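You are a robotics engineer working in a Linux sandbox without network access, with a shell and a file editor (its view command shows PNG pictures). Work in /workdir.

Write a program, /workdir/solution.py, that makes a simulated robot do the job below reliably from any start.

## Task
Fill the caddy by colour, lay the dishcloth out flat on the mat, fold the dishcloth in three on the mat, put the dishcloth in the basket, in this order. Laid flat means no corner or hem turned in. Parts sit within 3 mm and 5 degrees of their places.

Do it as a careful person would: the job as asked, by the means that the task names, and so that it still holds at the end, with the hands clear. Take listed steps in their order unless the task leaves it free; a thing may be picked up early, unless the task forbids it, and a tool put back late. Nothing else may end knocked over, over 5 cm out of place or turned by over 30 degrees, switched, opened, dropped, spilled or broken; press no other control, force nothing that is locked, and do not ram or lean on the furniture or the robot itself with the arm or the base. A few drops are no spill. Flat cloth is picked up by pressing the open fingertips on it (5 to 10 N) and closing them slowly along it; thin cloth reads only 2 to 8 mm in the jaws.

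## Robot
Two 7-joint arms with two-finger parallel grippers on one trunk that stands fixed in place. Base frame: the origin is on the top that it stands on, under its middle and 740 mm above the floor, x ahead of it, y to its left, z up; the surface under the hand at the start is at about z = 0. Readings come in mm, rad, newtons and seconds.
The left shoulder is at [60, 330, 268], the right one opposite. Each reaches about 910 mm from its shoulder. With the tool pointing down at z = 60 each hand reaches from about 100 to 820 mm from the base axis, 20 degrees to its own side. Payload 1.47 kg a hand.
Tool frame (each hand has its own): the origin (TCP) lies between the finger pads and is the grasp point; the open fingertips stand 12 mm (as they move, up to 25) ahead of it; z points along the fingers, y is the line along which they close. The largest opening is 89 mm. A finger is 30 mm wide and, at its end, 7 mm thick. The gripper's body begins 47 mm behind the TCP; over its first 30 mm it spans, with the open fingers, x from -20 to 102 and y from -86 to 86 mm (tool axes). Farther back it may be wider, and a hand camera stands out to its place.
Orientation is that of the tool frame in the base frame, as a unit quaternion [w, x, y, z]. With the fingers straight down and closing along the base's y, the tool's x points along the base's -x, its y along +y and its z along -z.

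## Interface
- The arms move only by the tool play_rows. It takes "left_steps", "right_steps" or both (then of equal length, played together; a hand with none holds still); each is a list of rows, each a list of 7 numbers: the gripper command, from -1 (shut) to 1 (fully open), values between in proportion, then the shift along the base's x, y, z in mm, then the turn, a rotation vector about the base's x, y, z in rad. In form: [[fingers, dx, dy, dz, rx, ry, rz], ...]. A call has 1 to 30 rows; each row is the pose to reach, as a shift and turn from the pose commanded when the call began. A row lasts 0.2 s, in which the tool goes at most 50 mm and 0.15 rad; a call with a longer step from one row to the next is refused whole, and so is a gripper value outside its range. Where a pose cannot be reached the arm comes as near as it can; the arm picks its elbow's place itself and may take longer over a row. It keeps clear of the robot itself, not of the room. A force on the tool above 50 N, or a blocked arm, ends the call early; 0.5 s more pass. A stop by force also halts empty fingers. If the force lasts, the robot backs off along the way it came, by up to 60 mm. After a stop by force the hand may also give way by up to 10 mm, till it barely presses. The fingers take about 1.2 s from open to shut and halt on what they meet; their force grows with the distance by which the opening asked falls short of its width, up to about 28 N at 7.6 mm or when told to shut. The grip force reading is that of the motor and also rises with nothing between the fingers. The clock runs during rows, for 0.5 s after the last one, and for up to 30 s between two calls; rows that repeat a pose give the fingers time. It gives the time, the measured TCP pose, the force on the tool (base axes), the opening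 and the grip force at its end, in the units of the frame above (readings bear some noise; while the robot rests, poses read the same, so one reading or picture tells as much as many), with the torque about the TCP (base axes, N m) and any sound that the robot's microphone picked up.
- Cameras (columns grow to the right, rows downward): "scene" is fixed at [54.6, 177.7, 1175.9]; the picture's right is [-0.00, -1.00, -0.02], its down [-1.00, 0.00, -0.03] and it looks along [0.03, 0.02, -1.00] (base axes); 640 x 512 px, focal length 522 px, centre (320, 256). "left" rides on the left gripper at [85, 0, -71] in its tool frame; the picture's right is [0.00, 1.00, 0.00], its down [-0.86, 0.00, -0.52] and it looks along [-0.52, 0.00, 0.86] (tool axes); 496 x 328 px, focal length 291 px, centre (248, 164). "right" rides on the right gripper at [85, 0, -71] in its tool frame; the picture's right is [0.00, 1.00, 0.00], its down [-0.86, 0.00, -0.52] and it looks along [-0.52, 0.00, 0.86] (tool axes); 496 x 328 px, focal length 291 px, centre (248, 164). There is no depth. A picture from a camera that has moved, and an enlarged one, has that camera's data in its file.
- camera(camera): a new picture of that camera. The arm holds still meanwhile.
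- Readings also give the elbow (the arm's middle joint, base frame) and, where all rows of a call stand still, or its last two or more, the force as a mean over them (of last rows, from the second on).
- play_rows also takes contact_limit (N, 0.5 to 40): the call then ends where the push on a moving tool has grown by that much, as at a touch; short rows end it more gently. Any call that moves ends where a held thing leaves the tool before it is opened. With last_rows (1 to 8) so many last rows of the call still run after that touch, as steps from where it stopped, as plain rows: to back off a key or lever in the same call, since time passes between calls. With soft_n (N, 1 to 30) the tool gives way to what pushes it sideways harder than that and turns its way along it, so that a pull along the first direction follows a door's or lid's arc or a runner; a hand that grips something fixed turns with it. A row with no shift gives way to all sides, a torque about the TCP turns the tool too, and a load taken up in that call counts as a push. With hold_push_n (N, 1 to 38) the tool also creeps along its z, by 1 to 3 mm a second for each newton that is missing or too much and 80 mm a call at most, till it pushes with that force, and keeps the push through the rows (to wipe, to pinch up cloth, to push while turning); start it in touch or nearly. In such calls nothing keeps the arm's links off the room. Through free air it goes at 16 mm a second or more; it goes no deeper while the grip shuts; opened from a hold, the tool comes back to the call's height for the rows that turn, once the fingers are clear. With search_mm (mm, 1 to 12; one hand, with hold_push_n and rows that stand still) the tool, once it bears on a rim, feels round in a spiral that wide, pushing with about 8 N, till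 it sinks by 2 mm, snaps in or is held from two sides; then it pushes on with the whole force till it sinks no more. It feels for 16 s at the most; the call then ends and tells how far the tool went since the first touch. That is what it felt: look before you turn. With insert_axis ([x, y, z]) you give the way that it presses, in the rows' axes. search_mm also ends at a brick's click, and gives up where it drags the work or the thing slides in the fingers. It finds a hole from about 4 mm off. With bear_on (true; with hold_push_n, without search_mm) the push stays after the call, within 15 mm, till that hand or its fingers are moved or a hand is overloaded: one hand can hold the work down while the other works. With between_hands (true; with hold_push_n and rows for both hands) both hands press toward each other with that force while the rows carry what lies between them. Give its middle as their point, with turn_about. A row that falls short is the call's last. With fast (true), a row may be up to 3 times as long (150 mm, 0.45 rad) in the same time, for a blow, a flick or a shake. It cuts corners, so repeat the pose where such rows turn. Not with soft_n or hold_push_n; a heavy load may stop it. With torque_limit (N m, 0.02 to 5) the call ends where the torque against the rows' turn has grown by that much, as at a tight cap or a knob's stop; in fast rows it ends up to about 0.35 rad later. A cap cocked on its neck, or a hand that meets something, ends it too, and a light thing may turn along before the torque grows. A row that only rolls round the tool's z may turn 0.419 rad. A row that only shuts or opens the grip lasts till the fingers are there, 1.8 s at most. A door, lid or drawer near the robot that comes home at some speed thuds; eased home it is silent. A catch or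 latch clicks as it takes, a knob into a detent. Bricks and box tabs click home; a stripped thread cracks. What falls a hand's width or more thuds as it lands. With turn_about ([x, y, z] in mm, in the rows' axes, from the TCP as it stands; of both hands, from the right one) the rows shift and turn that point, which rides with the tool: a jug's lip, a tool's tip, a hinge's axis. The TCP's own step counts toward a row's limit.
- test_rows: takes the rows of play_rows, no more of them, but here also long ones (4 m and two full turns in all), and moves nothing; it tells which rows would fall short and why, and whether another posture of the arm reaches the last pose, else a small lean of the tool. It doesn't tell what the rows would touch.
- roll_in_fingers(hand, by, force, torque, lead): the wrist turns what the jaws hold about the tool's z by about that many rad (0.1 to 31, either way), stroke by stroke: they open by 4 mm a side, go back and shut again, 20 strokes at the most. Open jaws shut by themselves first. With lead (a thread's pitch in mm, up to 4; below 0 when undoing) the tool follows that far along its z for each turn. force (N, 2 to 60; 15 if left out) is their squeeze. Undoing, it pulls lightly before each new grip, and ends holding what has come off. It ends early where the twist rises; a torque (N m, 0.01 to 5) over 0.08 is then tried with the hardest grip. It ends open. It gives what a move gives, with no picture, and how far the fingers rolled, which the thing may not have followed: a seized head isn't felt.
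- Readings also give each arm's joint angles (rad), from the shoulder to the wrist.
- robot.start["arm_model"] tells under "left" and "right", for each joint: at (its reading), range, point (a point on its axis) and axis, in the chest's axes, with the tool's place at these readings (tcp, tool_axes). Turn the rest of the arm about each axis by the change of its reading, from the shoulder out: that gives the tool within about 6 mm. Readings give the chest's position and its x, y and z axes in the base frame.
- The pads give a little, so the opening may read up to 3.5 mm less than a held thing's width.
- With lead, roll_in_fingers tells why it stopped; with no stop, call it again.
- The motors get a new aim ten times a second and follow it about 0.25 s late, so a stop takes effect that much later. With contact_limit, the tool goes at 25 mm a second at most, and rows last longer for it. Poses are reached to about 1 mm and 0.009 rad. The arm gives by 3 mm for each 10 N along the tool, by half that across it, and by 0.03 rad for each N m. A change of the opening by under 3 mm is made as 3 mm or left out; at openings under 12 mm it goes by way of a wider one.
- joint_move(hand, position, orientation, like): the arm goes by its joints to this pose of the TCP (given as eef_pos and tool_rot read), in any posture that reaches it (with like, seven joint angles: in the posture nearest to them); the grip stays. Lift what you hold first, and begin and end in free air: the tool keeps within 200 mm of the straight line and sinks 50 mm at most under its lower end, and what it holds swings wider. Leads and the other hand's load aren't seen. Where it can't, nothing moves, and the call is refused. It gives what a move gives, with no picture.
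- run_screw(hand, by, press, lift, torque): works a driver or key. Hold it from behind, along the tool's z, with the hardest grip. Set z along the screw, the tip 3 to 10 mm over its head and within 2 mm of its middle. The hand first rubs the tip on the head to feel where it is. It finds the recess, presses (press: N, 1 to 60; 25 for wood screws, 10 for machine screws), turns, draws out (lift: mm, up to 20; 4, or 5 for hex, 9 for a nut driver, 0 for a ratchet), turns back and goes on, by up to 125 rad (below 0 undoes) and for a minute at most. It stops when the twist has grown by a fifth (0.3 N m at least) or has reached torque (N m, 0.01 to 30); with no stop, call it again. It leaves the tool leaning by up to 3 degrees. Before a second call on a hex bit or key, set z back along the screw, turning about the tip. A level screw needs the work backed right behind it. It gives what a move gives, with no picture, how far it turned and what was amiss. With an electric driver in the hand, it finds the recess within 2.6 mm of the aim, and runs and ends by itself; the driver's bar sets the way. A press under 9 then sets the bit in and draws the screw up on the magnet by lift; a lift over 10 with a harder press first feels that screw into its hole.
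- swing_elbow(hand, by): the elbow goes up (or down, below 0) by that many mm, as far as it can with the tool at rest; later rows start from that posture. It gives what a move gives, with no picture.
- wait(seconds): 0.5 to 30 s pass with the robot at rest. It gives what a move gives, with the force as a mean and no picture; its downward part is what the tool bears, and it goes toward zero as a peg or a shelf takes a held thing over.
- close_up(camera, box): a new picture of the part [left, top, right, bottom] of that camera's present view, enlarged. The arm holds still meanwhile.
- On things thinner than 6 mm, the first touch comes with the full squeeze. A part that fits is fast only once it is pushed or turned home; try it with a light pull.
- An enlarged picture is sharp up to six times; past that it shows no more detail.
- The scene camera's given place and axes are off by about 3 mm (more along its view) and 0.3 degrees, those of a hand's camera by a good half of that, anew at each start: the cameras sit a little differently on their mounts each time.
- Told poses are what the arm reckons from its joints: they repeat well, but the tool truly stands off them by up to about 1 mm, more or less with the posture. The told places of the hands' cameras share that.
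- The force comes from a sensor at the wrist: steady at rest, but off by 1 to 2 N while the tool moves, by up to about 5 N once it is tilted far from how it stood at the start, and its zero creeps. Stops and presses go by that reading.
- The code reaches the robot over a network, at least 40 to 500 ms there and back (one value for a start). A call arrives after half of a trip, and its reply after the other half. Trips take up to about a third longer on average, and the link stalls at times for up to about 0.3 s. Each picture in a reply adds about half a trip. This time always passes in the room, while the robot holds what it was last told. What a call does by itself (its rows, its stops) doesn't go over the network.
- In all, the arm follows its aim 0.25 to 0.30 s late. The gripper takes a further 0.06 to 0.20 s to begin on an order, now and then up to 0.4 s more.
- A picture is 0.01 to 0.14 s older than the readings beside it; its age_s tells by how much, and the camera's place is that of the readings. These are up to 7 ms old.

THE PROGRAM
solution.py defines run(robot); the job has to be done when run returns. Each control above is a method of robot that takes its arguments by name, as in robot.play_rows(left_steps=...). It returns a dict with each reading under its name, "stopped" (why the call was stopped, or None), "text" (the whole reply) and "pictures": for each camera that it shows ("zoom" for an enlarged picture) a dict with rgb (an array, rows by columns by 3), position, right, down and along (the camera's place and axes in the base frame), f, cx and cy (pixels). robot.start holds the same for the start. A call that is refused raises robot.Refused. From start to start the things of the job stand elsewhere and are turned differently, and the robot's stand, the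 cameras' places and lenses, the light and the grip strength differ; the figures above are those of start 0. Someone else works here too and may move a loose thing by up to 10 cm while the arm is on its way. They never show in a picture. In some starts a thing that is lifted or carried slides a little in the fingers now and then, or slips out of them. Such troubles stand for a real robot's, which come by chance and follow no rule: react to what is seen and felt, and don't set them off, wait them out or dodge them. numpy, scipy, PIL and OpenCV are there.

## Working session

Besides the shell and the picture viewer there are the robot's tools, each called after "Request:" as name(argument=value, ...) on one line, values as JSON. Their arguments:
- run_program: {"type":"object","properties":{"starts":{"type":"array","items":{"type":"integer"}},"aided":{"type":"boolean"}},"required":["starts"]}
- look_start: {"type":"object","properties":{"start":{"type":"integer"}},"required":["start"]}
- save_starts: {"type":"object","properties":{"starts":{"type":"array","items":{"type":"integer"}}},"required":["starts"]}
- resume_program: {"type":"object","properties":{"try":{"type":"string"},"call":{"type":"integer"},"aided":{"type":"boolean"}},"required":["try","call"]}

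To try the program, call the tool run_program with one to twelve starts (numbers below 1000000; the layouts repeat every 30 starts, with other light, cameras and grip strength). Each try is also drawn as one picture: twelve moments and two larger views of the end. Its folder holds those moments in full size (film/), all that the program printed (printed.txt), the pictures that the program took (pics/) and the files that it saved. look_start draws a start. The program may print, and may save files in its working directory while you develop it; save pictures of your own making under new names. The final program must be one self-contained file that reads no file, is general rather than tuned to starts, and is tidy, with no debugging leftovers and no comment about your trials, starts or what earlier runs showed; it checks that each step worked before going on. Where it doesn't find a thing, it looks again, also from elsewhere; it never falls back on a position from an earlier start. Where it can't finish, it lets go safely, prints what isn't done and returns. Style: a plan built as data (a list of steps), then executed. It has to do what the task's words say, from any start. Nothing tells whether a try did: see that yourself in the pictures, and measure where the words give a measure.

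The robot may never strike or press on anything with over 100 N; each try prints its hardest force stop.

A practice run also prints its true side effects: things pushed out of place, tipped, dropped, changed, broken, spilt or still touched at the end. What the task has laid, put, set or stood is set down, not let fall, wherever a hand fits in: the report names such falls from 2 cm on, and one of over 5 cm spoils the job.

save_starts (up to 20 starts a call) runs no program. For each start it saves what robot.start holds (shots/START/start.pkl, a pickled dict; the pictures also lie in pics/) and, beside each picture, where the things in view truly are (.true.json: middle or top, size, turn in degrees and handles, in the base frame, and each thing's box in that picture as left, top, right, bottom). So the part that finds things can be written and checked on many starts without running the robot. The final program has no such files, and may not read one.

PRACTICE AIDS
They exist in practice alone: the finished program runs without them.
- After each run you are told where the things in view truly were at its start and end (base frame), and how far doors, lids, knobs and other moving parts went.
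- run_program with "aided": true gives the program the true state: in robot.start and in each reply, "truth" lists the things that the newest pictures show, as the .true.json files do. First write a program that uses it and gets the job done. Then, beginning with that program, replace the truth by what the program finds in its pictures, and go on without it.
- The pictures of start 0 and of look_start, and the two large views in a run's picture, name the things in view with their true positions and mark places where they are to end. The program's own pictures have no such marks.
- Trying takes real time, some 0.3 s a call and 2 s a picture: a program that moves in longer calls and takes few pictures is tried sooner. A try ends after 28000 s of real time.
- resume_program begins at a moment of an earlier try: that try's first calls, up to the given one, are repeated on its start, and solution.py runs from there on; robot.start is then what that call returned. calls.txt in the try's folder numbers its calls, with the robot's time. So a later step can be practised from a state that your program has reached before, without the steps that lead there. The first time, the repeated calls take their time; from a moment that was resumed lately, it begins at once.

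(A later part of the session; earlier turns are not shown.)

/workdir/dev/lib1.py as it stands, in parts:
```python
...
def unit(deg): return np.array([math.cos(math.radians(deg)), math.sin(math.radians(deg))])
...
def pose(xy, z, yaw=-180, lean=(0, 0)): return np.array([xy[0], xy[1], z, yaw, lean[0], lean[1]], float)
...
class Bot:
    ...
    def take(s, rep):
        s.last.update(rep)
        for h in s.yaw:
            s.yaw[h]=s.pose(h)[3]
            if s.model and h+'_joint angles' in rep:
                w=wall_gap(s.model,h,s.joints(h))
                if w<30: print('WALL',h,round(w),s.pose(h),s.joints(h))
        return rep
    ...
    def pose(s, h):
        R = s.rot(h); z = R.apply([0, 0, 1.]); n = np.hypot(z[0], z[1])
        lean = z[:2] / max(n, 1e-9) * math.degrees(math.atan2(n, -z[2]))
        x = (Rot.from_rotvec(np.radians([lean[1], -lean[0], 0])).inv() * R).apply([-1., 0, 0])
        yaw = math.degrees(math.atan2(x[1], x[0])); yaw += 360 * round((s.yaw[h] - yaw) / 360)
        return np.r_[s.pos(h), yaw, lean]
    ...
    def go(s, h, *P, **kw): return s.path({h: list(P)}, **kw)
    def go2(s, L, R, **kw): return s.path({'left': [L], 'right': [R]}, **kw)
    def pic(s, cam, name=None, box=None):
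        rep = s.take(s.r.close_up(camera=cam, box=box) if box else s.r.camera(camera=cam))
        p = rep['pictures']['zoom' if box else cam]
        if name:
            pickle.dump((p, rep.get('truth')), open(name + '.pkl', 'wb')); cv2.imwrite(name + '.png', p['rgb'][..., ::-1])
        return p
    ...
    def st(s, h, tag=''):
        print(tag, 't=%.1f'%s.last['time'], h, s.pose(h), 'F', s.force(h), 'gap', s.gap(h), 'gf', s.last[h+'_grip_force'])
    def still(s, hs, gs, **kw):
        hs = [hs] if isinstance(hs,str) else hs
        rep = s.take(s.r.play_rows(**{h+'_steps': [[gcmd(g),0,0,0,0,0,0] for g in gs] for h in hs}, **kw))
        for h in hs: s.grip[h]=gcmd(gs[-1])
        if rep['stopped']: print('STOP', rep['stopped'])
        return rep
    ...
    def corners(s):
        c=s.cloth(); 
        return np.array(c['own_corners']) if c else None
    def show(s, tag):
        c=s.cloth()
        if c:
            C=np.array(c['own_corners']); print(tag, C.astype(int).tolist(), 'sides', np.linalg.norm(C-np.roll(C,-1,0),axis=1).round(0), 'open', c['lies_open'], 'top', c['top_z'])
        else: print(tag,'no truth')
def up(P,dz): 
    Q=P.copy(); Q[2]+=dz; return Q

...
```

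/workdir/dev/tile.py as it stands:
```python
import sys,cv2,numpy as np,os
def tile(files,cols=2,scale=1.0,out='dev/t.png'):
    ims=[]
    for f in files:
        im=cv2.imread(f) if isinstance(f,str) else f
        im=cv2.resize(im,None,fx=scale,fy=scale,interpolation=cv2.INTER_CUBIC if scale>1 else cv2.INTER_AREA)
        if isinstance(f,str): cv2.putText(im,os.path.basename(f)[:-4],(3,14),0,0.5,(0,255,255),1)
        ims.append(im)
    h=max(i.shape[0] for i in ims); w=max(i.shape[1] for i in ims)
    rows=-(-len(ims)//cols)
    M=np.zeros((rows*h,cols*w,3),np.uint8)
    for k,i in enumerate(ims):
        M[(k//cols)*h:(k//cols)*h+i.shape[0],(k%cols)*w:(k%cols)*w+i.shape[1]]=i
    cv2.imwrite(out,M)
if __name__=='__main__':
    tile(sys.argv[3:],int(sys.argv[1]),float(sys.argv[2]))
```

Request:
run_program(starts=[0,5,6,10,22,26], aided=true)

```text
start 0: the program ran to its end; ended at 34 s after 18 calls; force stops 0; side effects: dishcloth is still touched; picture: runs/012_start0/film.png
truly, at the start (base frame, mm): mint tin middle [223.0, -126.0, 36.0], turned 129.0 degrees; assam tin middle [440.0, -123.0, 36.0], turned 40.0 degrees; rooibos tin middle [100.0, -140.0, 36.0], turned 160.0 degrees; camomile tin middle [358.0, -137.0, 36.0], turned 84.0 degrees; jasmine tin middle [293.0, -125.0, 36.0], turned 100.0 degrees; dishcloth middle [304.0, 585.0, 23.0], its own corners [[164.0, 529.0, 9.0], [412.0, 515.0, 13.0], [444.0, 644.0, 9.0], [193.0, 675.0, 9.0]], 32% lying open; mat top [280.0, 180.0, 3.0], turned 90.0 degrees; cloth basket top [278.0, 593.0, 8.0], turned 80.0 degrees; basket middle [278.0, 593.0, 21.0], turned 80.0 degrees; tea caddy middle [295.0, -225.0, 14.0], turned 90.0 degrees
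truly, at the end (base frame, mm): mint tin middle [223.0, -126.0, 36.0], turned 129.0 degrees; assam tin middle [440.0, -123.0, 36.0], turned 40.0 degrees; rooibos tin middle [100.0, -140.0, 36.0], turned 160.0 degrees; dishcloth middle [283.0, 387.0, 27.0], its own corners [[242.0, 541.0, 10.0], [240.0, 175.0, 50.0], [404.0, 337.0, 4.0], [273.0, 605.0, 9.0]], 55% lying open; mat top [280.0, 180.0, 3.0], turned 90.0 degrees; cloth basket top [278.0, 593.0, 8.0], turned 80.0 degrees; basket middle [278.0, 593.0, 21.0], turned 80.0 degrees; tea caddy middle [295.0, -225.0, 14.0], turned 90.0 degrees
pinch left [401. 533.] yaw -10 w 40 z 35.4 gaps 2.4 2.4 2.4 t 10.6
WALL left 4 [275.4 166.1 151.7 -49.5   0.5  -0.3] [-0.1 -0.8  0.7  2.8  0.6  1.1  2.4]
a [[239, 540, 9], [245, 159, 6], [403, 338, 4], [273, 606, 9]] sides [381. 239. 298.  74.] open 0.55 top 72.0
SHORT right [242.7 180.2  36.3   3.7   0.1   1. ] [244.2 176.3  31.5   3.4   0.1   0.5] [ 0.7  0.6  0.6  1.9 -0.5  0.7 -1.7]
STOP stopped in row 1 (left hand): the held thing left the tool; the commanded pose is now the measured one
  z [np.float64(29.3), np.float64(30.3)] gaps [0.7, 3.1] [0.0, 3.1]

start 5: the program ran to its end; ended at 44 s after 18 calls; force stops 0; side effects: dishcloth is still touched; picture: runs/012_start5/film.png
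truly, at the start (base frame, mm): mint tin middle [222.0, -122.0, 36.0], turned 128.0 degrees; assam tin middle [435.0, -123.0, 36.0], turned 44.0 degrees; rooibos tin middle [113.0, -135.0, 36.0], turned 165.0 degrees; camomile tin middle [361.0, -123.0, 36.0], turned 69.0 degrees; jasmine tin middle [288.0, -120.0, 36.0], turned 89.0 degrees; dishcloth middle [225.0, 587.0, 23.0], its own corners [[100.0, 503.0, 9.0], [345.0, 540.0, 13.0], [349.0, 674.0, 9.0], [98.0, 652.0, 9.0]], 32% lying open; mat top [280.0, 180.0, 3.0], turned 90.0 degrees; cloth basket top [198.0, 589.0, 8.0], turned 92.0 degrees; basket middle [198.0, 589.0, 21.0], turned 92.0 degrees; tea caddy middle [295.0, -225.0, 14.0], turned 90.0 degrees
truly, at the end (base frame, mm): assam tin middle [435.0, -123.0, 36.0], turned 44.0 degrees; camomile tin middle [361.0, -123.0, 36.0], turned 69.0 degrees; jasmine tin middle [288.0, -120.0, 36.0], turned 89.0 degrees; dishcloth middle [241.0, 376.0, 22.0], its own corners [[170.0, 520.0, 13.0], [256.0, 162.0, 25.0], [417.0, 325.0, 6.0], [206.0, 595.0, 9.0]], 58% lying open; mat top [280.0, 180.0, 3.0], turned 90.0 degrees; cloth basket top [198.0, 588.0, 8.0], turned 92.0 degrees; basket middle [198.0, 588.0, 21.0], turned 92.0 degrees; tea caddy middle [295.0, -225.0, 14.0], turned 90.0 degrees
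pinch left [330. 556.] yaw 2 w 40 z 35.8 gaps 2.4 2.4 2.4 t 11.2
WALL left 24 [275.  165.5 151.7 -49.9   0.2   0.2] [ 0.1 -0.7  0.6  2.8  0.4  1.   2.6]
a [[169, 523, 12], [269, 162, 16], [418, 333, 4], [200, 604, 9]] sides [375. 227. 348.  87.] open 0.57 top 71.0
STOP stopped in row 3 (left hand): the held thing left the tool; the commanded pose is now the measured one
  z [np.float64(29.1), np.float64(29.0)] gaps [0.0, 1.9] [0.0, 1.9]

start 6: the program ran to its end; ended at 125 s after 59 calls; force stops 0; side effects: none; picture: runs/012_start6/film.png
truly, at the start (base frame, mm): mint tin middle [222.0, -125.0, 36.0], turned 125.0 degrees; assam tin middle [445.0, -128.0, 36.0], turned 51.0 degrees; rooibos tin middle [139.0, -134.0, 36.0], turned 157.0 degrees; camomile tin middle [369.0, -125.0, 36.0], turned 65.0 degrees; jasmine tin middle [293.0, -134.0, 36.0], turned 101.0 degrees; dishcloth middle [253.0, 607.0, 23.0], its own corners [[153.0, 495.0, 9.0], [382.0, 591.0, 13.0], [353.0, 721.0, 9.0], [115.0, 638.0, 9.0]], 32% lying open; cloth basket top [227.0, 602.0, 8.0], turned 106.0 degrees; basket middle [227.0, 602.0, 21.0], turned 106.0 degrees; tea caddy middle [295.0, -225.0, 14.0], turned 90.0 degrees
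truly, at the end (base frame, mm): mint tin middle [222.0, -125.0, 36.0], turned 125.0 degrees; assam tin middle [445.0, -129.0, 36.0], turned 51.0 degrees; rooibos tin middle [139.0, -134.0, 36.0], turned 157.0 degrees; camomile tin middle [369.0, -125.0, 36.0], turned 65.0 degrees; jasmine tin middle [293.0, -134.0, 36.0], turned 101.0 degrees; dishcloth middle [303.0, 141.0, 6.0], its own corners [[324.0, 329.0, 4.0], [193.0, -52.0, 5.0], [446.0, -54.0, 4.0], [391.0, 355.0, 4.0]], 73% lying open; mat top [280.0, 180.0, 3.0], turned 90.0 degrees; cloth basket top [227.0, 601.0, 8.0], turned 106.0 degrees; basket middle [227.0, 601.0, 21.0], turned 106.0 degrees
pinch left [364. 603.] yaw 16 w 40 z 35.3 gaps 3.2 2.8 2.8 t 15.9
WALL left 18 [275.6 166.  152.6 -50.1   0.    0. ] [ 0.  -0.8  0.6  2.8  0.5  1.   2.5]
a [[216, 538, 23], [272, 163, 7], [411, 341, 4], [205, 577, 9]] sides [379. 226. 313.  43.] open 0.5 top 67.0
  z [np.float64(28.9), np.float64(29.4)] gaps [2.0, 8.4] [2.0, 2.4]
SHORT left [ 431.7  -35.6  132.8 -136.2   -1.1    0.3] [ 439.7  -34.4  133.7 -135.2   -0.1   -0.4] [ 0.3  0.3  0.5  2.  -0.2  0.9  1.7]
SHORT right [222.7 -33.2 137.9 -45.3   0.1   0.1] [217.5 -35.4 133.5 -45.   -0.   -0.1] [ 0.9 -0.3  0.2  2.7  0.1  0.8 -1.3]
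s0 [[325, 329, 4], [194, -52, 6], [438, -52, 4], [383, 356, 4]] sides [403. 244. 412.  64.] open 0.7 top 34.0
{'left': 'hem22', 'right': 'diag24'}
STOP stopped in row 3 (left hand): the held thing left the tool; the commanded pose is now the measured one
  z [np.float64(28.5), np.float64(28.1)] gaps [0.0, 0.0] [0.0, 0.0]
FAIL ['left', 'right']
s1 [[324, 329, 4], [193, -52, 5], [442, -55, 11], [385, 356, 4]] sides [403. 249. 415.  67.] open 0.7 top 32.0
{'left': 'hem16', 'right': 'side28'}
  z [np.float64(28.8), np.float64(32.8)] gaps [0.0, 1.6] [0.0, 1.6]
FAIL ['left']
s2 [[324, 329, 4], [193, -52, 5], [441, -61, 8], [389, 355, 4]] sides [403. 248. 419.  70.] open 0.71 top 32.0
{'left': 'diag30', 'right': 'hem22'}
STOP stopped in row 3 (right hand): the held thing left the tool; the commanded pose is now the measured one
  z [np.float64(28.8), np.float64(28.1)] gaps [2.0, 0.0] [2.0, 0.0]
FAIL ['right']
s3 [[324, 329, 4], [193, -52, 5], [446, -54, 4], [391, 355, 4]] sides [403. 253. 413.  72.] open 0.73 top 32.0

start 10: the program ran to its end; ended at 38 s after 18 calls; force stops 0; side effects: dishcloth is still touched; picture: runs/012_start10/film.png
truly, at the start (base frame, mm): mint tin middle [222.0, -125.0, 36.0], turned 125.0 degrees; assam tin middle [443.0, -120.0, 36.0], turned 44.0 degrees; rooibos tin middle [120.0, -130.0, 36.0], turned 172.0 degrees; camomile tin middle [377.0, -120.0, 36.0], turned 80.0 degrees; jasmine tin middle [302.0, -130.0, 36.0], turned 90.0 degrees; dishcloth middle [197.0, 582.0, 23.0], its own corners [[89.0, 478.0, 9.0], [324.0, 556.0, 13.0], [305.0, 689.0, 9.0], [61.0, 624.0, 9.0]], 32% lying open; cloth basket top [171.0, 579.0, 8.0], turned 102.0 degrees; basket middle [171.0, 579.0, 21.0], turned 102.0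 degrees; tea caddy middle [295.0, -225.0, 14.0], turned 90.0 degrees
truly, at the end (base frame, mm): mint tin middle [222.0, -125.0, 36.0], turned 125.0 degrees; assam tin middle [443.0, -120.0, 36.0], turned 44.0 degrees; rooibos tin middle [120.0, -130.0, 36.0], turned 172.0 degrees; camomile tin middle [377.0, -120.0, 36.0], turned 80.0 degrees; jasmine tin middle [302.0, -130.0, 36.0], turned 90.0 degrees; dishcloth middle [234.0, 375.0, 24.0], its own corners [[147.0, 506.0, 11.0], [255.0, 168.0, 28.0], [423.0, 317.0, 7.0], [174.0, 581.0, 9.0]], 57% lying open; mat top [280.0, 180.0, 3.0], turned 90.0 degrees; cloth basket top [171.0, 579.0, 8.0], turned 102.0 degrees; basket middle [171.0, 579.0, 21.0], turned 102.0 degrees; tea caddy middle [295.0, -225.0, 14.0], turned 90.0 degrees
pinch left [307. 569.] yaw 12 w 40 z 35.2 gaps 2.4 2.4 2.4 t 11.8
WALL left 20 [274.6 165.4 151.6 -50.3  -0.   -0.1] [ 0.  -0.7  0.6  2.8  0.5  1.   2.5]
a [[146, 496, 9], [266, 163, 13], [426, 325, 5], [170, 587, 9]] sides [354. 228. 366.  94.] open 0.58 top 76.0
STOP stopped in row 3 (left hand): the held thing left the tool; the commanded pose is now the measured one
  z [np.float64(28.7), np.float64(29.5)] gaps [0.0, 8.0] [0.0, 3.2]

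start 22: the program ran to its end; ended at 130 s after 64 calls; force stops 0; side effects: none; picture: runs/012_start22/film.png
truly, at the start (base frame, mm): mint tin middle [222.0, -125.0, 36.0], turned 125.0 degrees; assam tin middle [449.0, -129.0, 36.0], turned 51.0 degrees; rooibos tin middle [121.0, -127.0, 36.0], turned 143.0 degrees; camomile tin middle [360.0, -139.0, 36.0], turned 87.0 degrees; jasmine tin middle [291.0, -117.0, 36.0], turned 96.0 degrees; dishcloth middle [188.0, 595.0, 23.0], its own corners [[55.0, 526.0, 9.0], [303.0, 535.0, 13.0], [322.0, 667.0, 9.0], [70.0, 674.0, 9.0]], 32% lying open; cloth basket top [162.0, 600.0, 8.0], turned 85.0 degrees; tea caddy middle [295.0, -225.0, 14.0], turned 90.0 degrees; basket middle [162.0, 600.0, 21.0], turned 85.0 degrees
truly, at the end (base frame, mm): mint tin middle [222.0, -125.0, 36.0], turned 125.0 degrees; assam tin middle [449.0, -129.0, 36.0], turned 51.0 degrees; rooibos tin middle [121.0, -127.0, 36.0], turned 143.0 degrees; camomile tin middle [360.0, -139.0, 36.0], turned 87.0 degrees; jasmine tin middle [291.0, -117.0, 36.0], turned 96.0 degrees; dishcloth middle [287.0, 90.0, 8.0], its own corners [[408.0, 306.0, 4.0], [388.0, -95.0, 22.0], [225.0, -50.0, 11.0], [236.0, 292.0, 5.0]], 68% lying open; mat top [280.0, 180.0, 3.0], turned 90.0 degrees; cloth basket top [162.0, 600.0, 8.0], turned 85.0 degrees; basket middle [162.0, 600.0, 21.0], turned 85.0 degrees
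pinch left [290. 552.] yaw -5 w 40 z 35.4 gaps 2.2 2.2 2.2 t 11.4
WALL left 21 [275.6 165.1 152.3 -49.9   0.2  -0.1] [ 0.  -0.7  0.6  2.8  0.5  1.   2.5]
a [[164, 539, 33], [264, 157, 4], [354, 366, 4], [173, 601, 9]] sides [396. 228. 297.  67.] open 0.58 top 65.0
  z [np.float64(29.5), np.float64(32.4)] gaps [1.9, 6.3] [2.2, 3.3]
SHORT left [ 433.9  -36.9  136.4 -136.    -1.     0.4] [ 440.6  -34.4  134.9 -135.2    0.2   -0.2] [ 0.4  0.3  0.4  2.  -0.2  0.9  1.7]
s0 [[348, 301, 4], [208, -47, 18], [411, -57, 4], [517, 238, -24]] sides [375. 204. 315. 183.] open 0.68 top 34.0
{'left': 'hem16', 'right': 'hem28'}
  z [np.float64(23.4), np.float64(31.4)] gaps [0.0, 6.7] [0.0, 2.2]
FAIL ['left']
s1 [[348, 301, 4], [210, -57, 12], [396, -71, 1], [513, 225, -43]] sides [384. 187. 321. 188.] open 0.69 top 41.0
{'left': 'side16', 'right': 'hem28'}
  z [np.float64(27.7), np.float64(31.0)] gaps [4.4, 8.1] [1.5, 3.0]
SHORT right [206.4 -35.6 110.  -89.8  -0.   -0. ] [204.  -38.5 103.2 -89.9  -0.5  -0.3] [ 1.  -0.3  0.1  2.7  0.   0.7 -0.5]
s2 [[405, 307, 4], [381, -98, 16], [216, -46, 9], [234, 291, 4]] sides [406. 173. 338. 172.] open 0.67 top 33.0
{'left': 'diag24', 'right': 'hem22'}
STOP stopped in row 3 (left hand): the held thing left the tool; the commanded pose is now the measured one
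  z [np.float64(28.8), np.float64(29.7)] gaps [0.0, 8.1] [0.0, 2.2]
FAIL ['left']
s3 [[408, 306, 4], [388, -95, 22], [225, -50, 11], [236, 292, 5]] sides [402. 169. 342. 173.] open 0.68 top 32.0

start 26: the program ran to its end; ended at 159 s after 69 calls; force stops 0; side effects: none; picture: runs/012_start26/film.png
truly, at the start (base frame, mm): mint tin middle [222.0, -125.0, 36.0], turned 125.0 degrees; assam tin middle [434.0, -124.0, 36.0], turned 44.0 degrees; rooibos tin middle [105.0, -114.0, 36.0], turned 144.0 degrees; camomile tin middle [364.0, -125.0, 36.0], turned 80.0 degrees; jasmine tin middle [290.0, -140.0, 36.0], turned 95.0 degrees; dishcloth middle [297.0, 609.0, 23.0], its own corners [[190.0, 504.0, 9.0], [424.0, 585.0, 13.0], [404.0, 717.0, 9.0], [161.0, 650.0, 9.0]], 32% lying open; mat top [280.0, 180.0, 3.0], turned 90.0 degrees; cloth basket top [271.0, 606.0, 8.0], turned 102.0 degrees; basket middle [271.0, 606.0, 21.0], turned 102.0 degrees; tea caddy middle [295.0, -225.0, 14.0], turned 90.0 degrees
truly, at the end (base frame, mm): mint tin middle [222.0, -125.0, 36.0], turned 125.0 degrees; assam tin middle [415.0, -148.0, 36.0], turned 40.0 degrees; rooibos tin middle [105.0, -114.0, 36.0], turned 144.0 degrees; camomile tin middle [364.0, -125.0, 36.0], turned 80.0 degrees; jasmine tin middle [290.0, -140.0, 36.0], turned 95.0 degrees; dishcloth middle [298.0, 136.0, 5.0], its own corners [[209.0, 367.0, 13.0], [223.0, -42.0, 21.0], [400.0, -85.0, 1.0], [456.0, 325.0, 4.0]], 87% lying open; mat top [280.0, 180.0, 3.0], turned 90.0 degrees; basket middle [271.0, 606.0, 21.0], turned 102.0 degrees
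pinch left [407. 598.] yaw 12 w 40 z 35.7 gaps 2.9 2.9 2.9 t 15.7
WALL left 25 [275.  165.  152.9 -50.1   0.1  -0. ] [ 0.1 -0.7  0.6  2.8  0.4  1.   2.6]
a [[254, 535, 19], [278, 166, 7], [423, 329, 4], [241, 580, 9]] sides [370. 218. 310.  48.] open 0.48 top 64.0
  z [np.float64(29.3), np.float64(30.2)] gaps [2.0, 8.4] [2.0, 4.3]
SHORT left [ 440.  -35.   34. -135.    0.    0.] [ 431.3  -35.4   36.1 -135.6   -1.1    0.5] [ 0.4  0.5  0.4  2.  -0.3  0.7  1.8]
SHORT right [218. -35.  34. -45.   0.   0.] [224.  -32.6  37.9 -45.3   0.4   0.7] [ 0.7 -0.   0.4  2.7  0.   0.4 -1.3]
SHORT left [ 426.8  -35.   138.9 -136.1   -2.1    1. ] [ 440.8  -33.3  134.7 -135.     0.4   -0.2] [ 0.3  0.3  0.5  2.  -0.2  0.9  1.7]
SHORT right [227.6 -31.2 140.1 -45.3   0.8   0.9] [215.8 -36.5 132.3 -44.8  -0.1  -0.1] [ 0.7 -0.3  0.3  2.7  0.2  0.8 -1.4]
s0 [[278, 354, 4], [223, -26, 4], [432, -40, 7], [414, 355, 4]] sides [384. 209. 395. 136.] open 0.72 top 37.0
{'left': 'hem28', 'right': 'hem22'}
  z [np.float64(29.3), np.float64(30.4)] gaps [2.3, 8.7] [2.3, 2.0]
s1 [[455, 371, 4], [473, -42, 19], [201, -49, 17], [174, 339, 18]] sides [414. 272. 389. 283.] open 0.99 top 19.0
{'left': 'hem16', 'right': 'side16'}
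SHORT right [ 462.8  -34.5   39.3 -177.1    0.4    0.7] [ 460.9  -38.8   34.3 -177.1    0.1    0.1] [ 0.9  0.4 -0.3  2.1  0.2  0.6  0.4]
  z [np.float64(28.9), np.float64(33.3)] gaps [0.0, 2.0] [0.0, 1.7]
FAIL ['left']
s2 [[459, 364, 4], [476, -47, 23], [204, -52, 18], [177, 339, 19]] sides [412. 272. 392. 284.] open 0.99 top 23.0
{'left': 'hem28', 'right': 'side16'}
  z [np.float64(29.3), np.float64(29.3)] gaps [2.9, 2.0] [2.9, 2.0]
s3 [[209, 367, 13], [223, -42, 21], [400, -85, 1], [456, 325, 4]] sides [409. 183. 414. 251.] open 0.87 top 21.0
```

```bash
cd /workdir; ls runs/012_start26/*.png; python3 dev/tile.py 4 1 runs/012_start26/{a,s0,s1,s3}.png runs/012_start26/[gr]0*.png runs/012_start26/[gr]2*.png runs/012_start6/{a,s0}.png runs/012_start22/{s0,s2}.png
```

```text
runs/012_start26/a.png
runs/012_start26/film.png
runs/012_start26/g0l_hem28.png
runs/012_start26/g0r_hem22.png
runs/012_start26/g2l_hem28.png
runs/012_start26/g2r_side16.png
runs/012_start26/r0l_hem28.png
runs/012_start26/r0r_hem22.png
runs/012_start26/r2l_hem28.png
runs/012_start26/r2r_side16.png
runs/012_start26/s0.png
runs/012_start26/s1.png
runs/012_start26/s2.png
runs/012_start26/s3.png
```

View /workdir/dev/t.png

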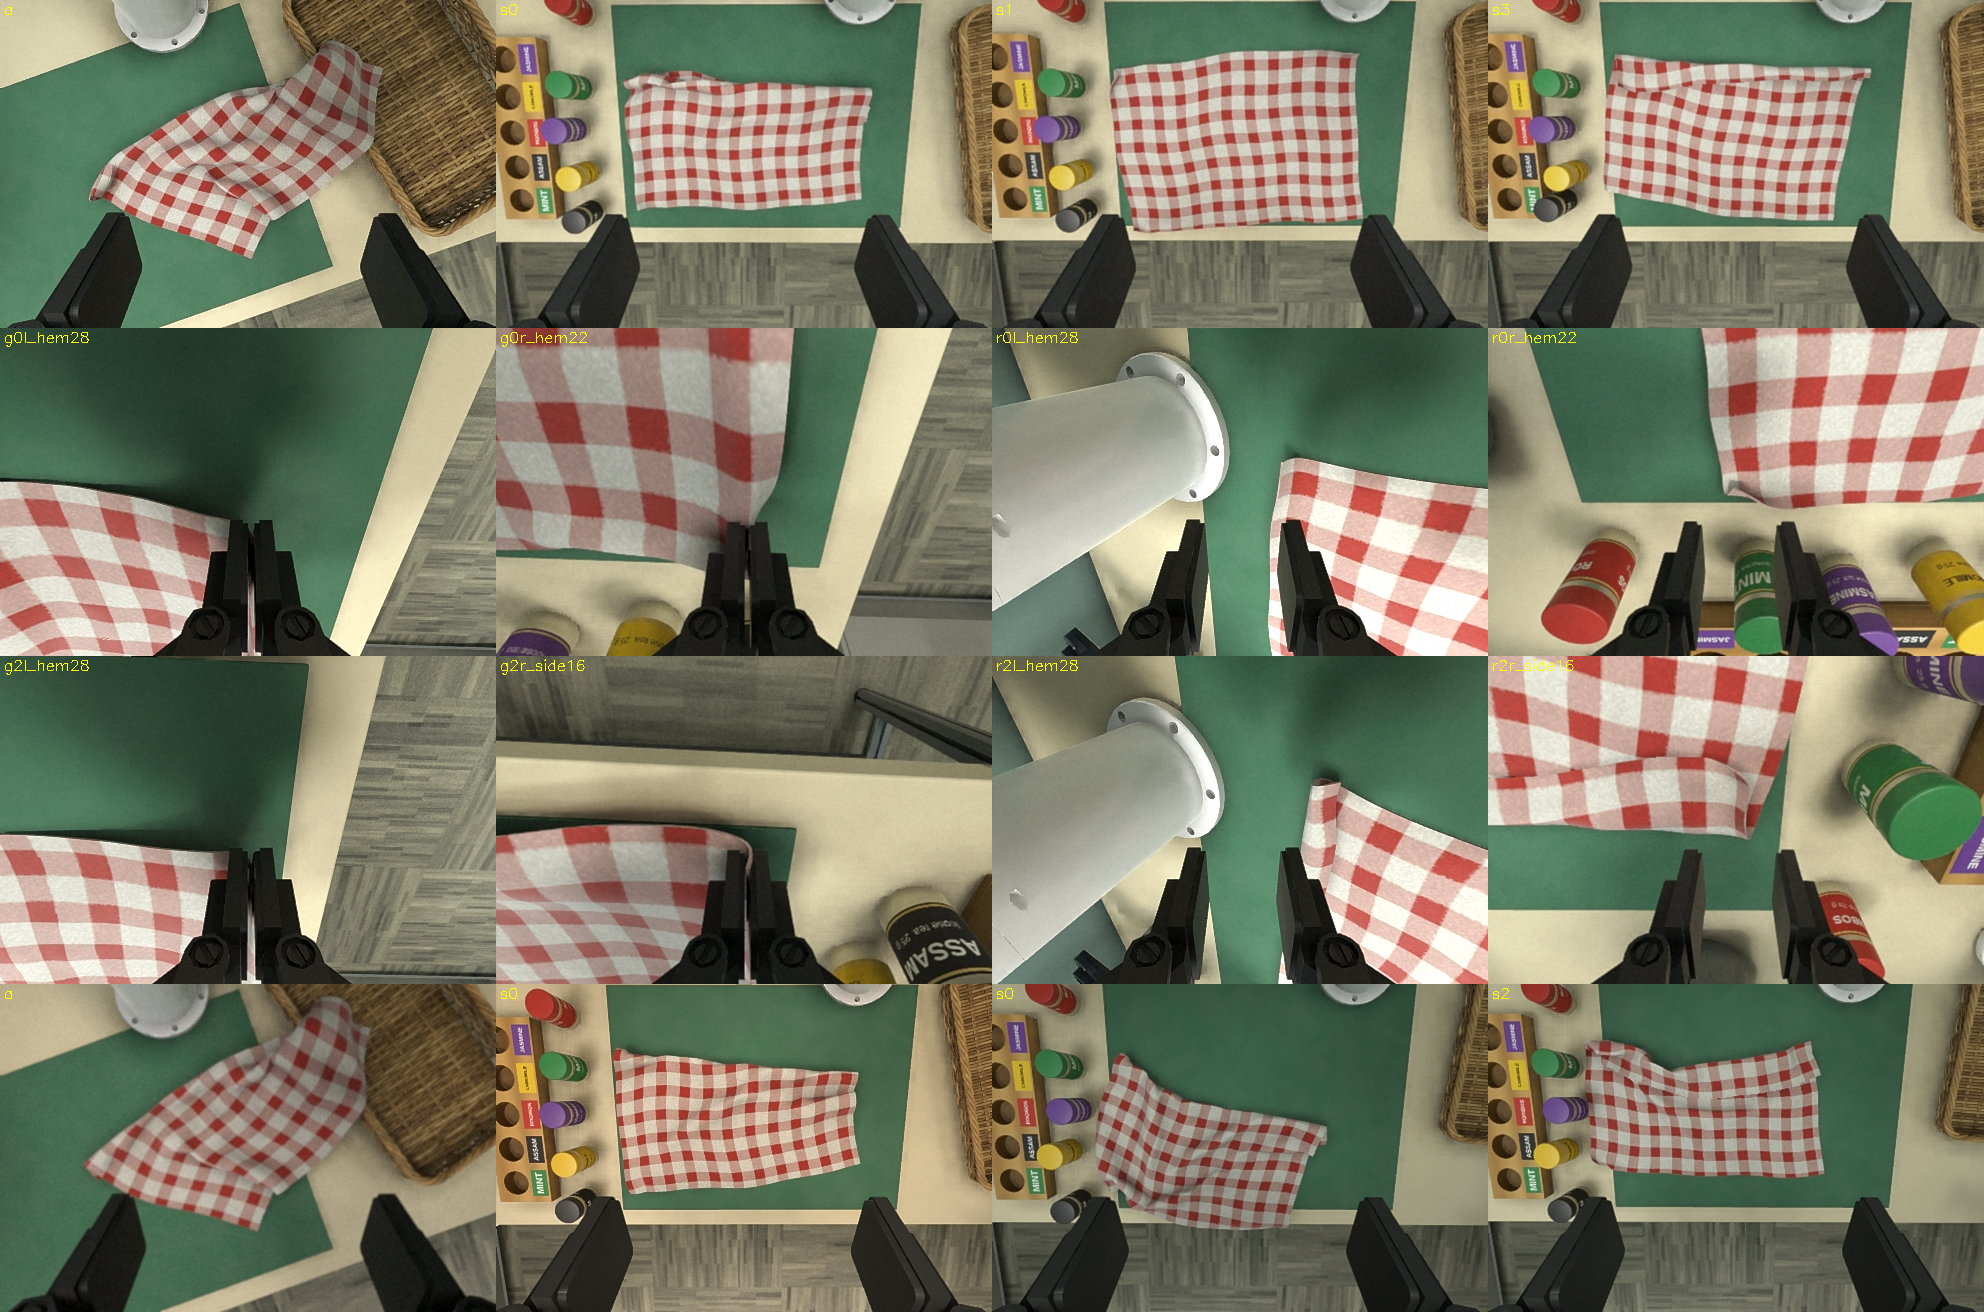

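```bash
cd /workdir; cut -c1-110 runs/012_start26/calls.txt | sed -n 20,48p
```

```text
20 47.4 s play_rows
21 48.8 s play_rows
22 53.1 s play_rows
23 53.4 s camera
24 57.5 s play_rows
25 59.5 s play_rows
26 60.7 s play_rows
27 62.1 s play_rows
28 75.1 s play_rows
29 77.0 s play_rows
30 78.0 s play_rows
31 78.2 s camera
32 78.6 s camera
33 85.6 s play_rows
34 86.6 s play_rows
35 88.6 s play_rows
36 89.8 s play_rows
37 90.0 s camera
38 90.4 s camera
39 94.3 s play_rows
40 94.5 s camera
41 100.3 s play_rows
42 102.2 s play_rows
43 103.5 s play_rows
44 104.9 s play_rows
45 108.9 s play_rows
46 110.3 s play_rows
47 111.4 s play_rows
48 112.4 s play_rows
```

```bash
cd /workdir; cat > dev/e10.py <<'E'
HANDS=('left','right')
def ang(v): return math.degrees(math.atan2(v[1],v[0]))
def near_yaw(yaw,to): return to+(yaw-to+90)%180-90
def run(robot):
    b=Bot(robot); C=np.array([[455, 371, 4], [473, -42, 19], [201, -49, 17], [174, 339, 18]],float)
    e=C[0][:2]-C[1][:2]; e/=np.linalg.norm(e); nn=np.array([-e[1],e[0]]); al=-e
    L,wd=26,44
    q=C[0][:2]+nn*(L-wd/2)+al*10; yaw=near_yaw(ang(nn)+90,-100)
    b.go2(pose(q,100,yaw),pose((380,-200),300,0),grip=wd)
    b.go('left',pose(q,36,yaw)); Z=[170,130,326,234]
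    b.pic('left','p0',Z)
    b.still('left',[wd]*3,hold_push_n=7); b.st('left'); b.pic('left','p1',Z)
    for k,g in enumerate([36,28,22,16,12,0]):
        b.still('left',[g]*2,hold_push_n=7); b.st('left'); b.pic('left',f'p{k+2}',Z); print(b.corners()[0] if b.corners() is not None else None)
    b.go('left',up(b.pose('left'),6),hold=2); b.go('left',up(b.pose('left'),25)); b.st('left'); b.pic('left','p8',Z); b.show('up')
    b.go('left',pose(q,33,yaw)); b.still('left',[12,30]); b.pic('left','p9',Z); b.show('open')
    b.go('left',pose(q,60,yaw)); b.pic('left','pa'); b.show('up'); b.take(robot.wait(seconds=10)); b.pic('left','pb'); b.show('wait')
E
cat dev/lib1.py dev/vis.py dev/e10.py > solution.py
```

```text
(no output)
```

Request:
resume_program(try="012_start26", call=40, aided=true)

```text
start 26: the program ran to its end; ended at 135 s after 27 calls; force stops 0; side effects: none; picture: runs/013_start26/film.png
truly, at the start (base frame, mm): mint tin middle [222.0, -125.0, 36.0], turned 125.0 degrees; assam tin middle [434.0, -124.0, 36.0], turned 44.0 degrees; rooibos tin middle [105.0, -114.0, 36.0], turned 144.0 degrees; camomile tin middle [364.0, -125.0, 36.0], turned 80.0 degrees; jasmine tin middle [290.0, -140.0, 36.0], turned 95.0 degrees; dishcloth middle [297.0, 609.0, 23.0], its own corners [[190.0, 504.0, 9.0], [424.0, 585.0, 13.0], [404.0, 717.0, 9.0], [161.0, 650.0, 9.0]], 32% lying open; mat top [280.0, 180.0, 3.0], turned 90.0 degrees; cloth basket top [271.0, 606.0, 8.0], turned 102.0 degrees; basket middle [271.0, 606.0, 21.0], turned 102.0 degrees; tea caddy middle [295.0, -225.0, 14.0], turned 90.0 degrees
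truly, at the end (base frame, mm): mint tin middle [222.0, -125.0, 36.0], turned 125.0 degrees; assam tin middle [434.0, -124.0, 36.0], turned 44.0 degrees; rooibos tin middle [105.0, -114.0, 36.0], turned 144.0 degrees; camomile tin middle [364.0, -125.0, 36.0], turned 80.0 degrees; jasmine tin middle [290.0, -140.0, 36.0], turned 95.0 degrees; dishcloth middle [323.0, 145.0, 5.0], its own corners [[460.0, 370.0, 4.0], [473.0, -42.0, 19.0], [201.0, -49.0, 17.0], [180.0, 342.0, 19.0]], 99% lying open; mat top [280.0, 180.0, 3.0], turned 90.0 degrees; cloth basket top [271.0, 606.0, 8.0], turned 102.0 degrees; tea caddy middle [295.0, -225.0, 14.0], turned 90.0 degrees; basket middle [271.0, 606.0, 21.0], turned 102.0 degrees
 t=100.3 left [451.2 361.5  28.4 -87.6  -0.2  -0. ] F [-0.6 -0.4  2.8] gap 44.1 gf 0.6
 t=102.1 left [449.9 361.8  28.9 -87.6  -0.1  -0.1] F [-4.4 -0.4  6.4] gap 36.8 gf 3.3
[456. 371.   4.]
 t=103.9 left [449.6 361.6  29.6 -87.6   0.   -0.2] F [-3.3 -0.4  5. ] gap 28.4 gf 1.6
[460. 370.   4.]
 t=105.7 left [450.4 361.4  29.8 -87.6  -0.2   0.2] F [-3.5  0.   6.6] gap 22.3 gf 1.9
[461. 369.   4.]
 t=107.7 left [451.5 361.5  29.8 -87.6   0.4   0.1] F [-1.6 -0.8  7.4] gap 13.6 gf 0.4
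[459. 369.   4.]
 t=109.5 left [451.1 361.5  29.7 -87.6   0.3   0.2] F [-2.5 -0.5  6.1] gap 11.6 gf 0.2
[459. 369.   4.]
 t=115.9 left [451.5 361.5  29.  -87.7   0.3   0. ] F [-1.6 -0.7  7.3] gap 0.0 gf 0.9
[459. 369.   4.]
STOP stopped in row 3 (left hand): the held thing left the tool; the commanded pose is now the measured one
 t=118.5 left [449.3 361.4  56.9 -87.6   0.3   0.2] F [-0.6 -0.4  0.2] gap 0.0 gf 0.5
up [[460, 370, 4], [473, -42, 19], [201, -49, 17], [180, 342, 19]] sides [412. 272. 392. 282.] open 0.99 top 19.0
open [[461, 370, 4], [473, -42, 19], [201, -49, 17], [180, 342, 19]] sides [412. 272. 392. 283.] open 0.99 top 19.0
up [[460, 370, 4], [473, -42, 19], [201, -49, 17], [180, 342, 19]] sides [412. 272. 392. 282.] open 0.99 top 19.0
wait [[460, 370, 4], [473, -42, 19], [201, -49, 17], [180, 342, 19]] sides [412. 272. 392. 282.] open 0.99 top 19.0
```

```bash
cd /workdir; python3 dev/tile.py 4 1 runs/013_start26/p?.png
```

```text
(no output)
```

View /workdir/dev/t.png

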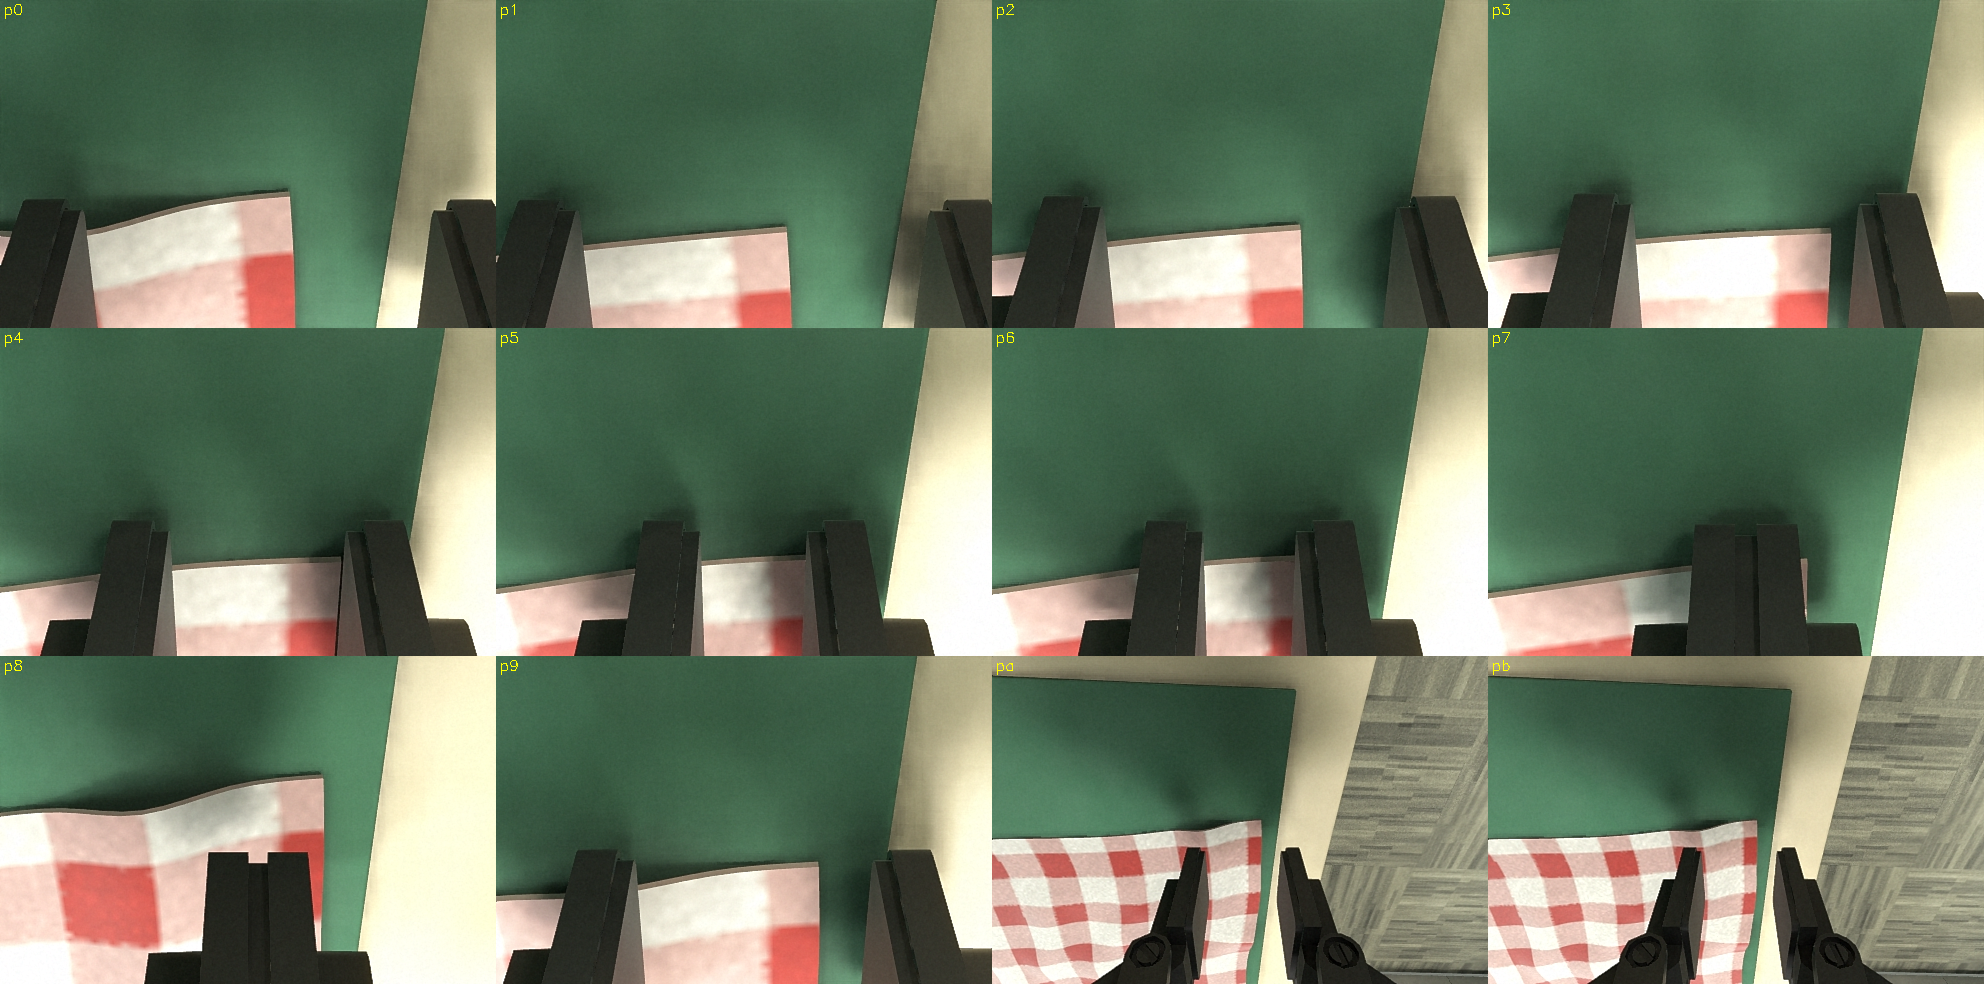

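```bash
cd /workdir; cat > dev/e10.py <<'E'
HANDS=('left','right')
def ang(v): return math.degrees(math.atan2(v[1],v[0]))
def near_yaw(yaw,to): return to+(yaw-to+90)%180-90
def run(robot):
    b=Bot(robot); C=np.array([[455, 371, 4], [473, -42, 19], [201, -49, 17], [174, 339, 18]],float)
    b.go2(pose((400,420),250,-120),pose((380,-40),200,0),grip=0)
    Z=[124,60,372,224]
    for i,inw,yaw in ((1,135,45-180),(2,45,-45)):
        c=C[i][:2]; u=unit(inw)
        b.go('right',pose(c+u*45,120,yaw)); b.go('right',pose(c+u*45,60,yaw)); b.pic('right',f'p{i}a')
        b.go('right',pose(c+u*45,32,yaw),pose(c-u*25,32,yaw),pose(c-u*25,60,yaw),pose(c+u*45,60,yaw),step=12); b.pic('right',f'p{i}b'); b.show('brushed')
        b.go('right',pose(c+u*45,32,yaw),pose(c+u*3,32,yaw),step=12); b.still('right',[0]*8,hold_push_n=10)
        b.go('right',pose(c+u*3,60,yaw),pose(c+u*45,60,yaw)); b.pic('right',f'p{i}c'); b.show('pressed')
        b.go('right',pose(c+u*45,32,yaw),pose(c+u*14,32,yaw),step=12); b.still('right',[0]*8,hold_push_n=20)
        b.go('right',pose(c+u*14,60,yaw),pose(c+u*45,60,yaw)); b.pic('right',f'p{i}d'); b.show('pressed')
        b.go('right',pose(c+u*45,120,yaw))
E
cat dev/lib1.py dev/vis.py dev/e10.py > solution.py
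```

```text
(no output)
```

Request:
resume_program(try="012_start26", call=40, aided=true)

```text
start 26: the program ran to its end; ended at 144 s after 29 calls; force stops 2, the hardest at 50 N; side effects: none; picture: runs/014_start26/film.png
truly, at the start (base frame, mm): mint tin middle [222.0, -125.0, 36.0], turned 125.0 degrees; assam tin middle [434.0, -124.0, 36.0], turned 44.0 degrees; rooibos tin middle [105.0, -114.0, 36.0], turned 144.0 degrees; camomile tin middle [364.0, -125.0, 36.0], turned 80.0 degrees; jasmine tin middle [290.0, -140.0, 36.0], turned 95.0 degrees; dishcloth middle [297.0, 609.0, 23.0], its own corners [[190.0, 504.0, 9.0], [424.0, 585.0, 13.0], [404.0, 717.0, 9.0], [161.0, 650.0, 9.0]], 32% lying open; mat top [280.0, 180.0, 3.0], turned 90.0 degrees; cloth basket top [271.0, 606.0, 8.0], turned 102.0 degrees; basket middle [271.0, 606.0, 21.0], turned 102.0 degrees; tea caddy middle [295.0, -225.0, 14.0], turned 90.0 degrees
truly, at the end (base frame, mm): mint tin middle [222.0, -125.0, 36.0], turned 125.0 degrees; assam tin middle [434.0, -124.0, 36.0], turned 44.0 degrees; rooibos tin middle [105.0, -114.0, 36.0], turned 144.0 degrees; camomile tin middle [364.0, -125.0, 36.0], turned 80.0 degrees; jasmine tin middle [290.0, -140.0, 36.0], turned 95.0 degrees; dishcloth middle [322.0, 144.0, 4.0], its own corners [[455.0, 371.0, 4.0], [477.0, -44.0, 16.0], [192.0, -64.0, 19.0], [174.0, 339.0, 18.0]], 100% lying open; mat top [280.0, 180.0, 3.0], turned 90.0 degrees; cloth basket top [271.0, 606.0, 8.0], turned 102.0 degrees; tea caddy middle [295.0, -225.0, 14.0], turned 90.0 degrees; basket middle [271.0, 606.0, 21.0], turned 102.0 degrees
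brushed [[455, 371, 4], [476, -44, 17], [201, -49, 17], [174, 339, 18]] sides [416. 275. 389. 283.] open 1.0 top 19.0
pressed [[455, 371, 4], [477, -44, 16], [201, -49, 17], [174, 339, 18]] sides [416. 276. 389. 283.] open 0.99 top 19.0
SHORT right [ 441.2  -10.2   60.  -135.     0.     0. ] [ 440.1   -9.8   50.5 -135.    -0.1    0.1] [ 0.8  0.4 -0.1  2.1  0.1  0.7 -0.1]
pressed [[455, 371, 4], [477, -44, 16], [201, -49, 17], [174, 339, 18]] sides [416. 276. 389. 283.] open 1.0 top 19.0
brushed [[455, 371, 4], [477, -44, 16], [192, -64, 19], [174, 339, 18]] sides [416. 286. 403. 283.] open 1.0 top 19.0
STOP stopped in row 5 (right hand): the force on the tool passed its limit at 50 N (the readings are from after the stop); the commanded pose is now the measured one
pressed [[455, 371, 4], [477, -44, 16], [192, -64, 19], [174, 339, 18]] sides [416. 286. 403. 283.] open 1.0 top 19.0
STOP stopped in row 3 (right hand): the force on the tool passed its limit at 50 N (the readings are from after the stop); the commanded pose is now the measured one
pressed [[455, 371, 4], [477, -44, 16], [192, -64, 19], [174, 339, 18]] sides [416. 286. 403. 283.] open 1.0 top 19.0
```

```bash
cd /workdir; python3 dev/tile.py 4 1 runs/014_start26/p??.png
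```

```text
(no output)
```

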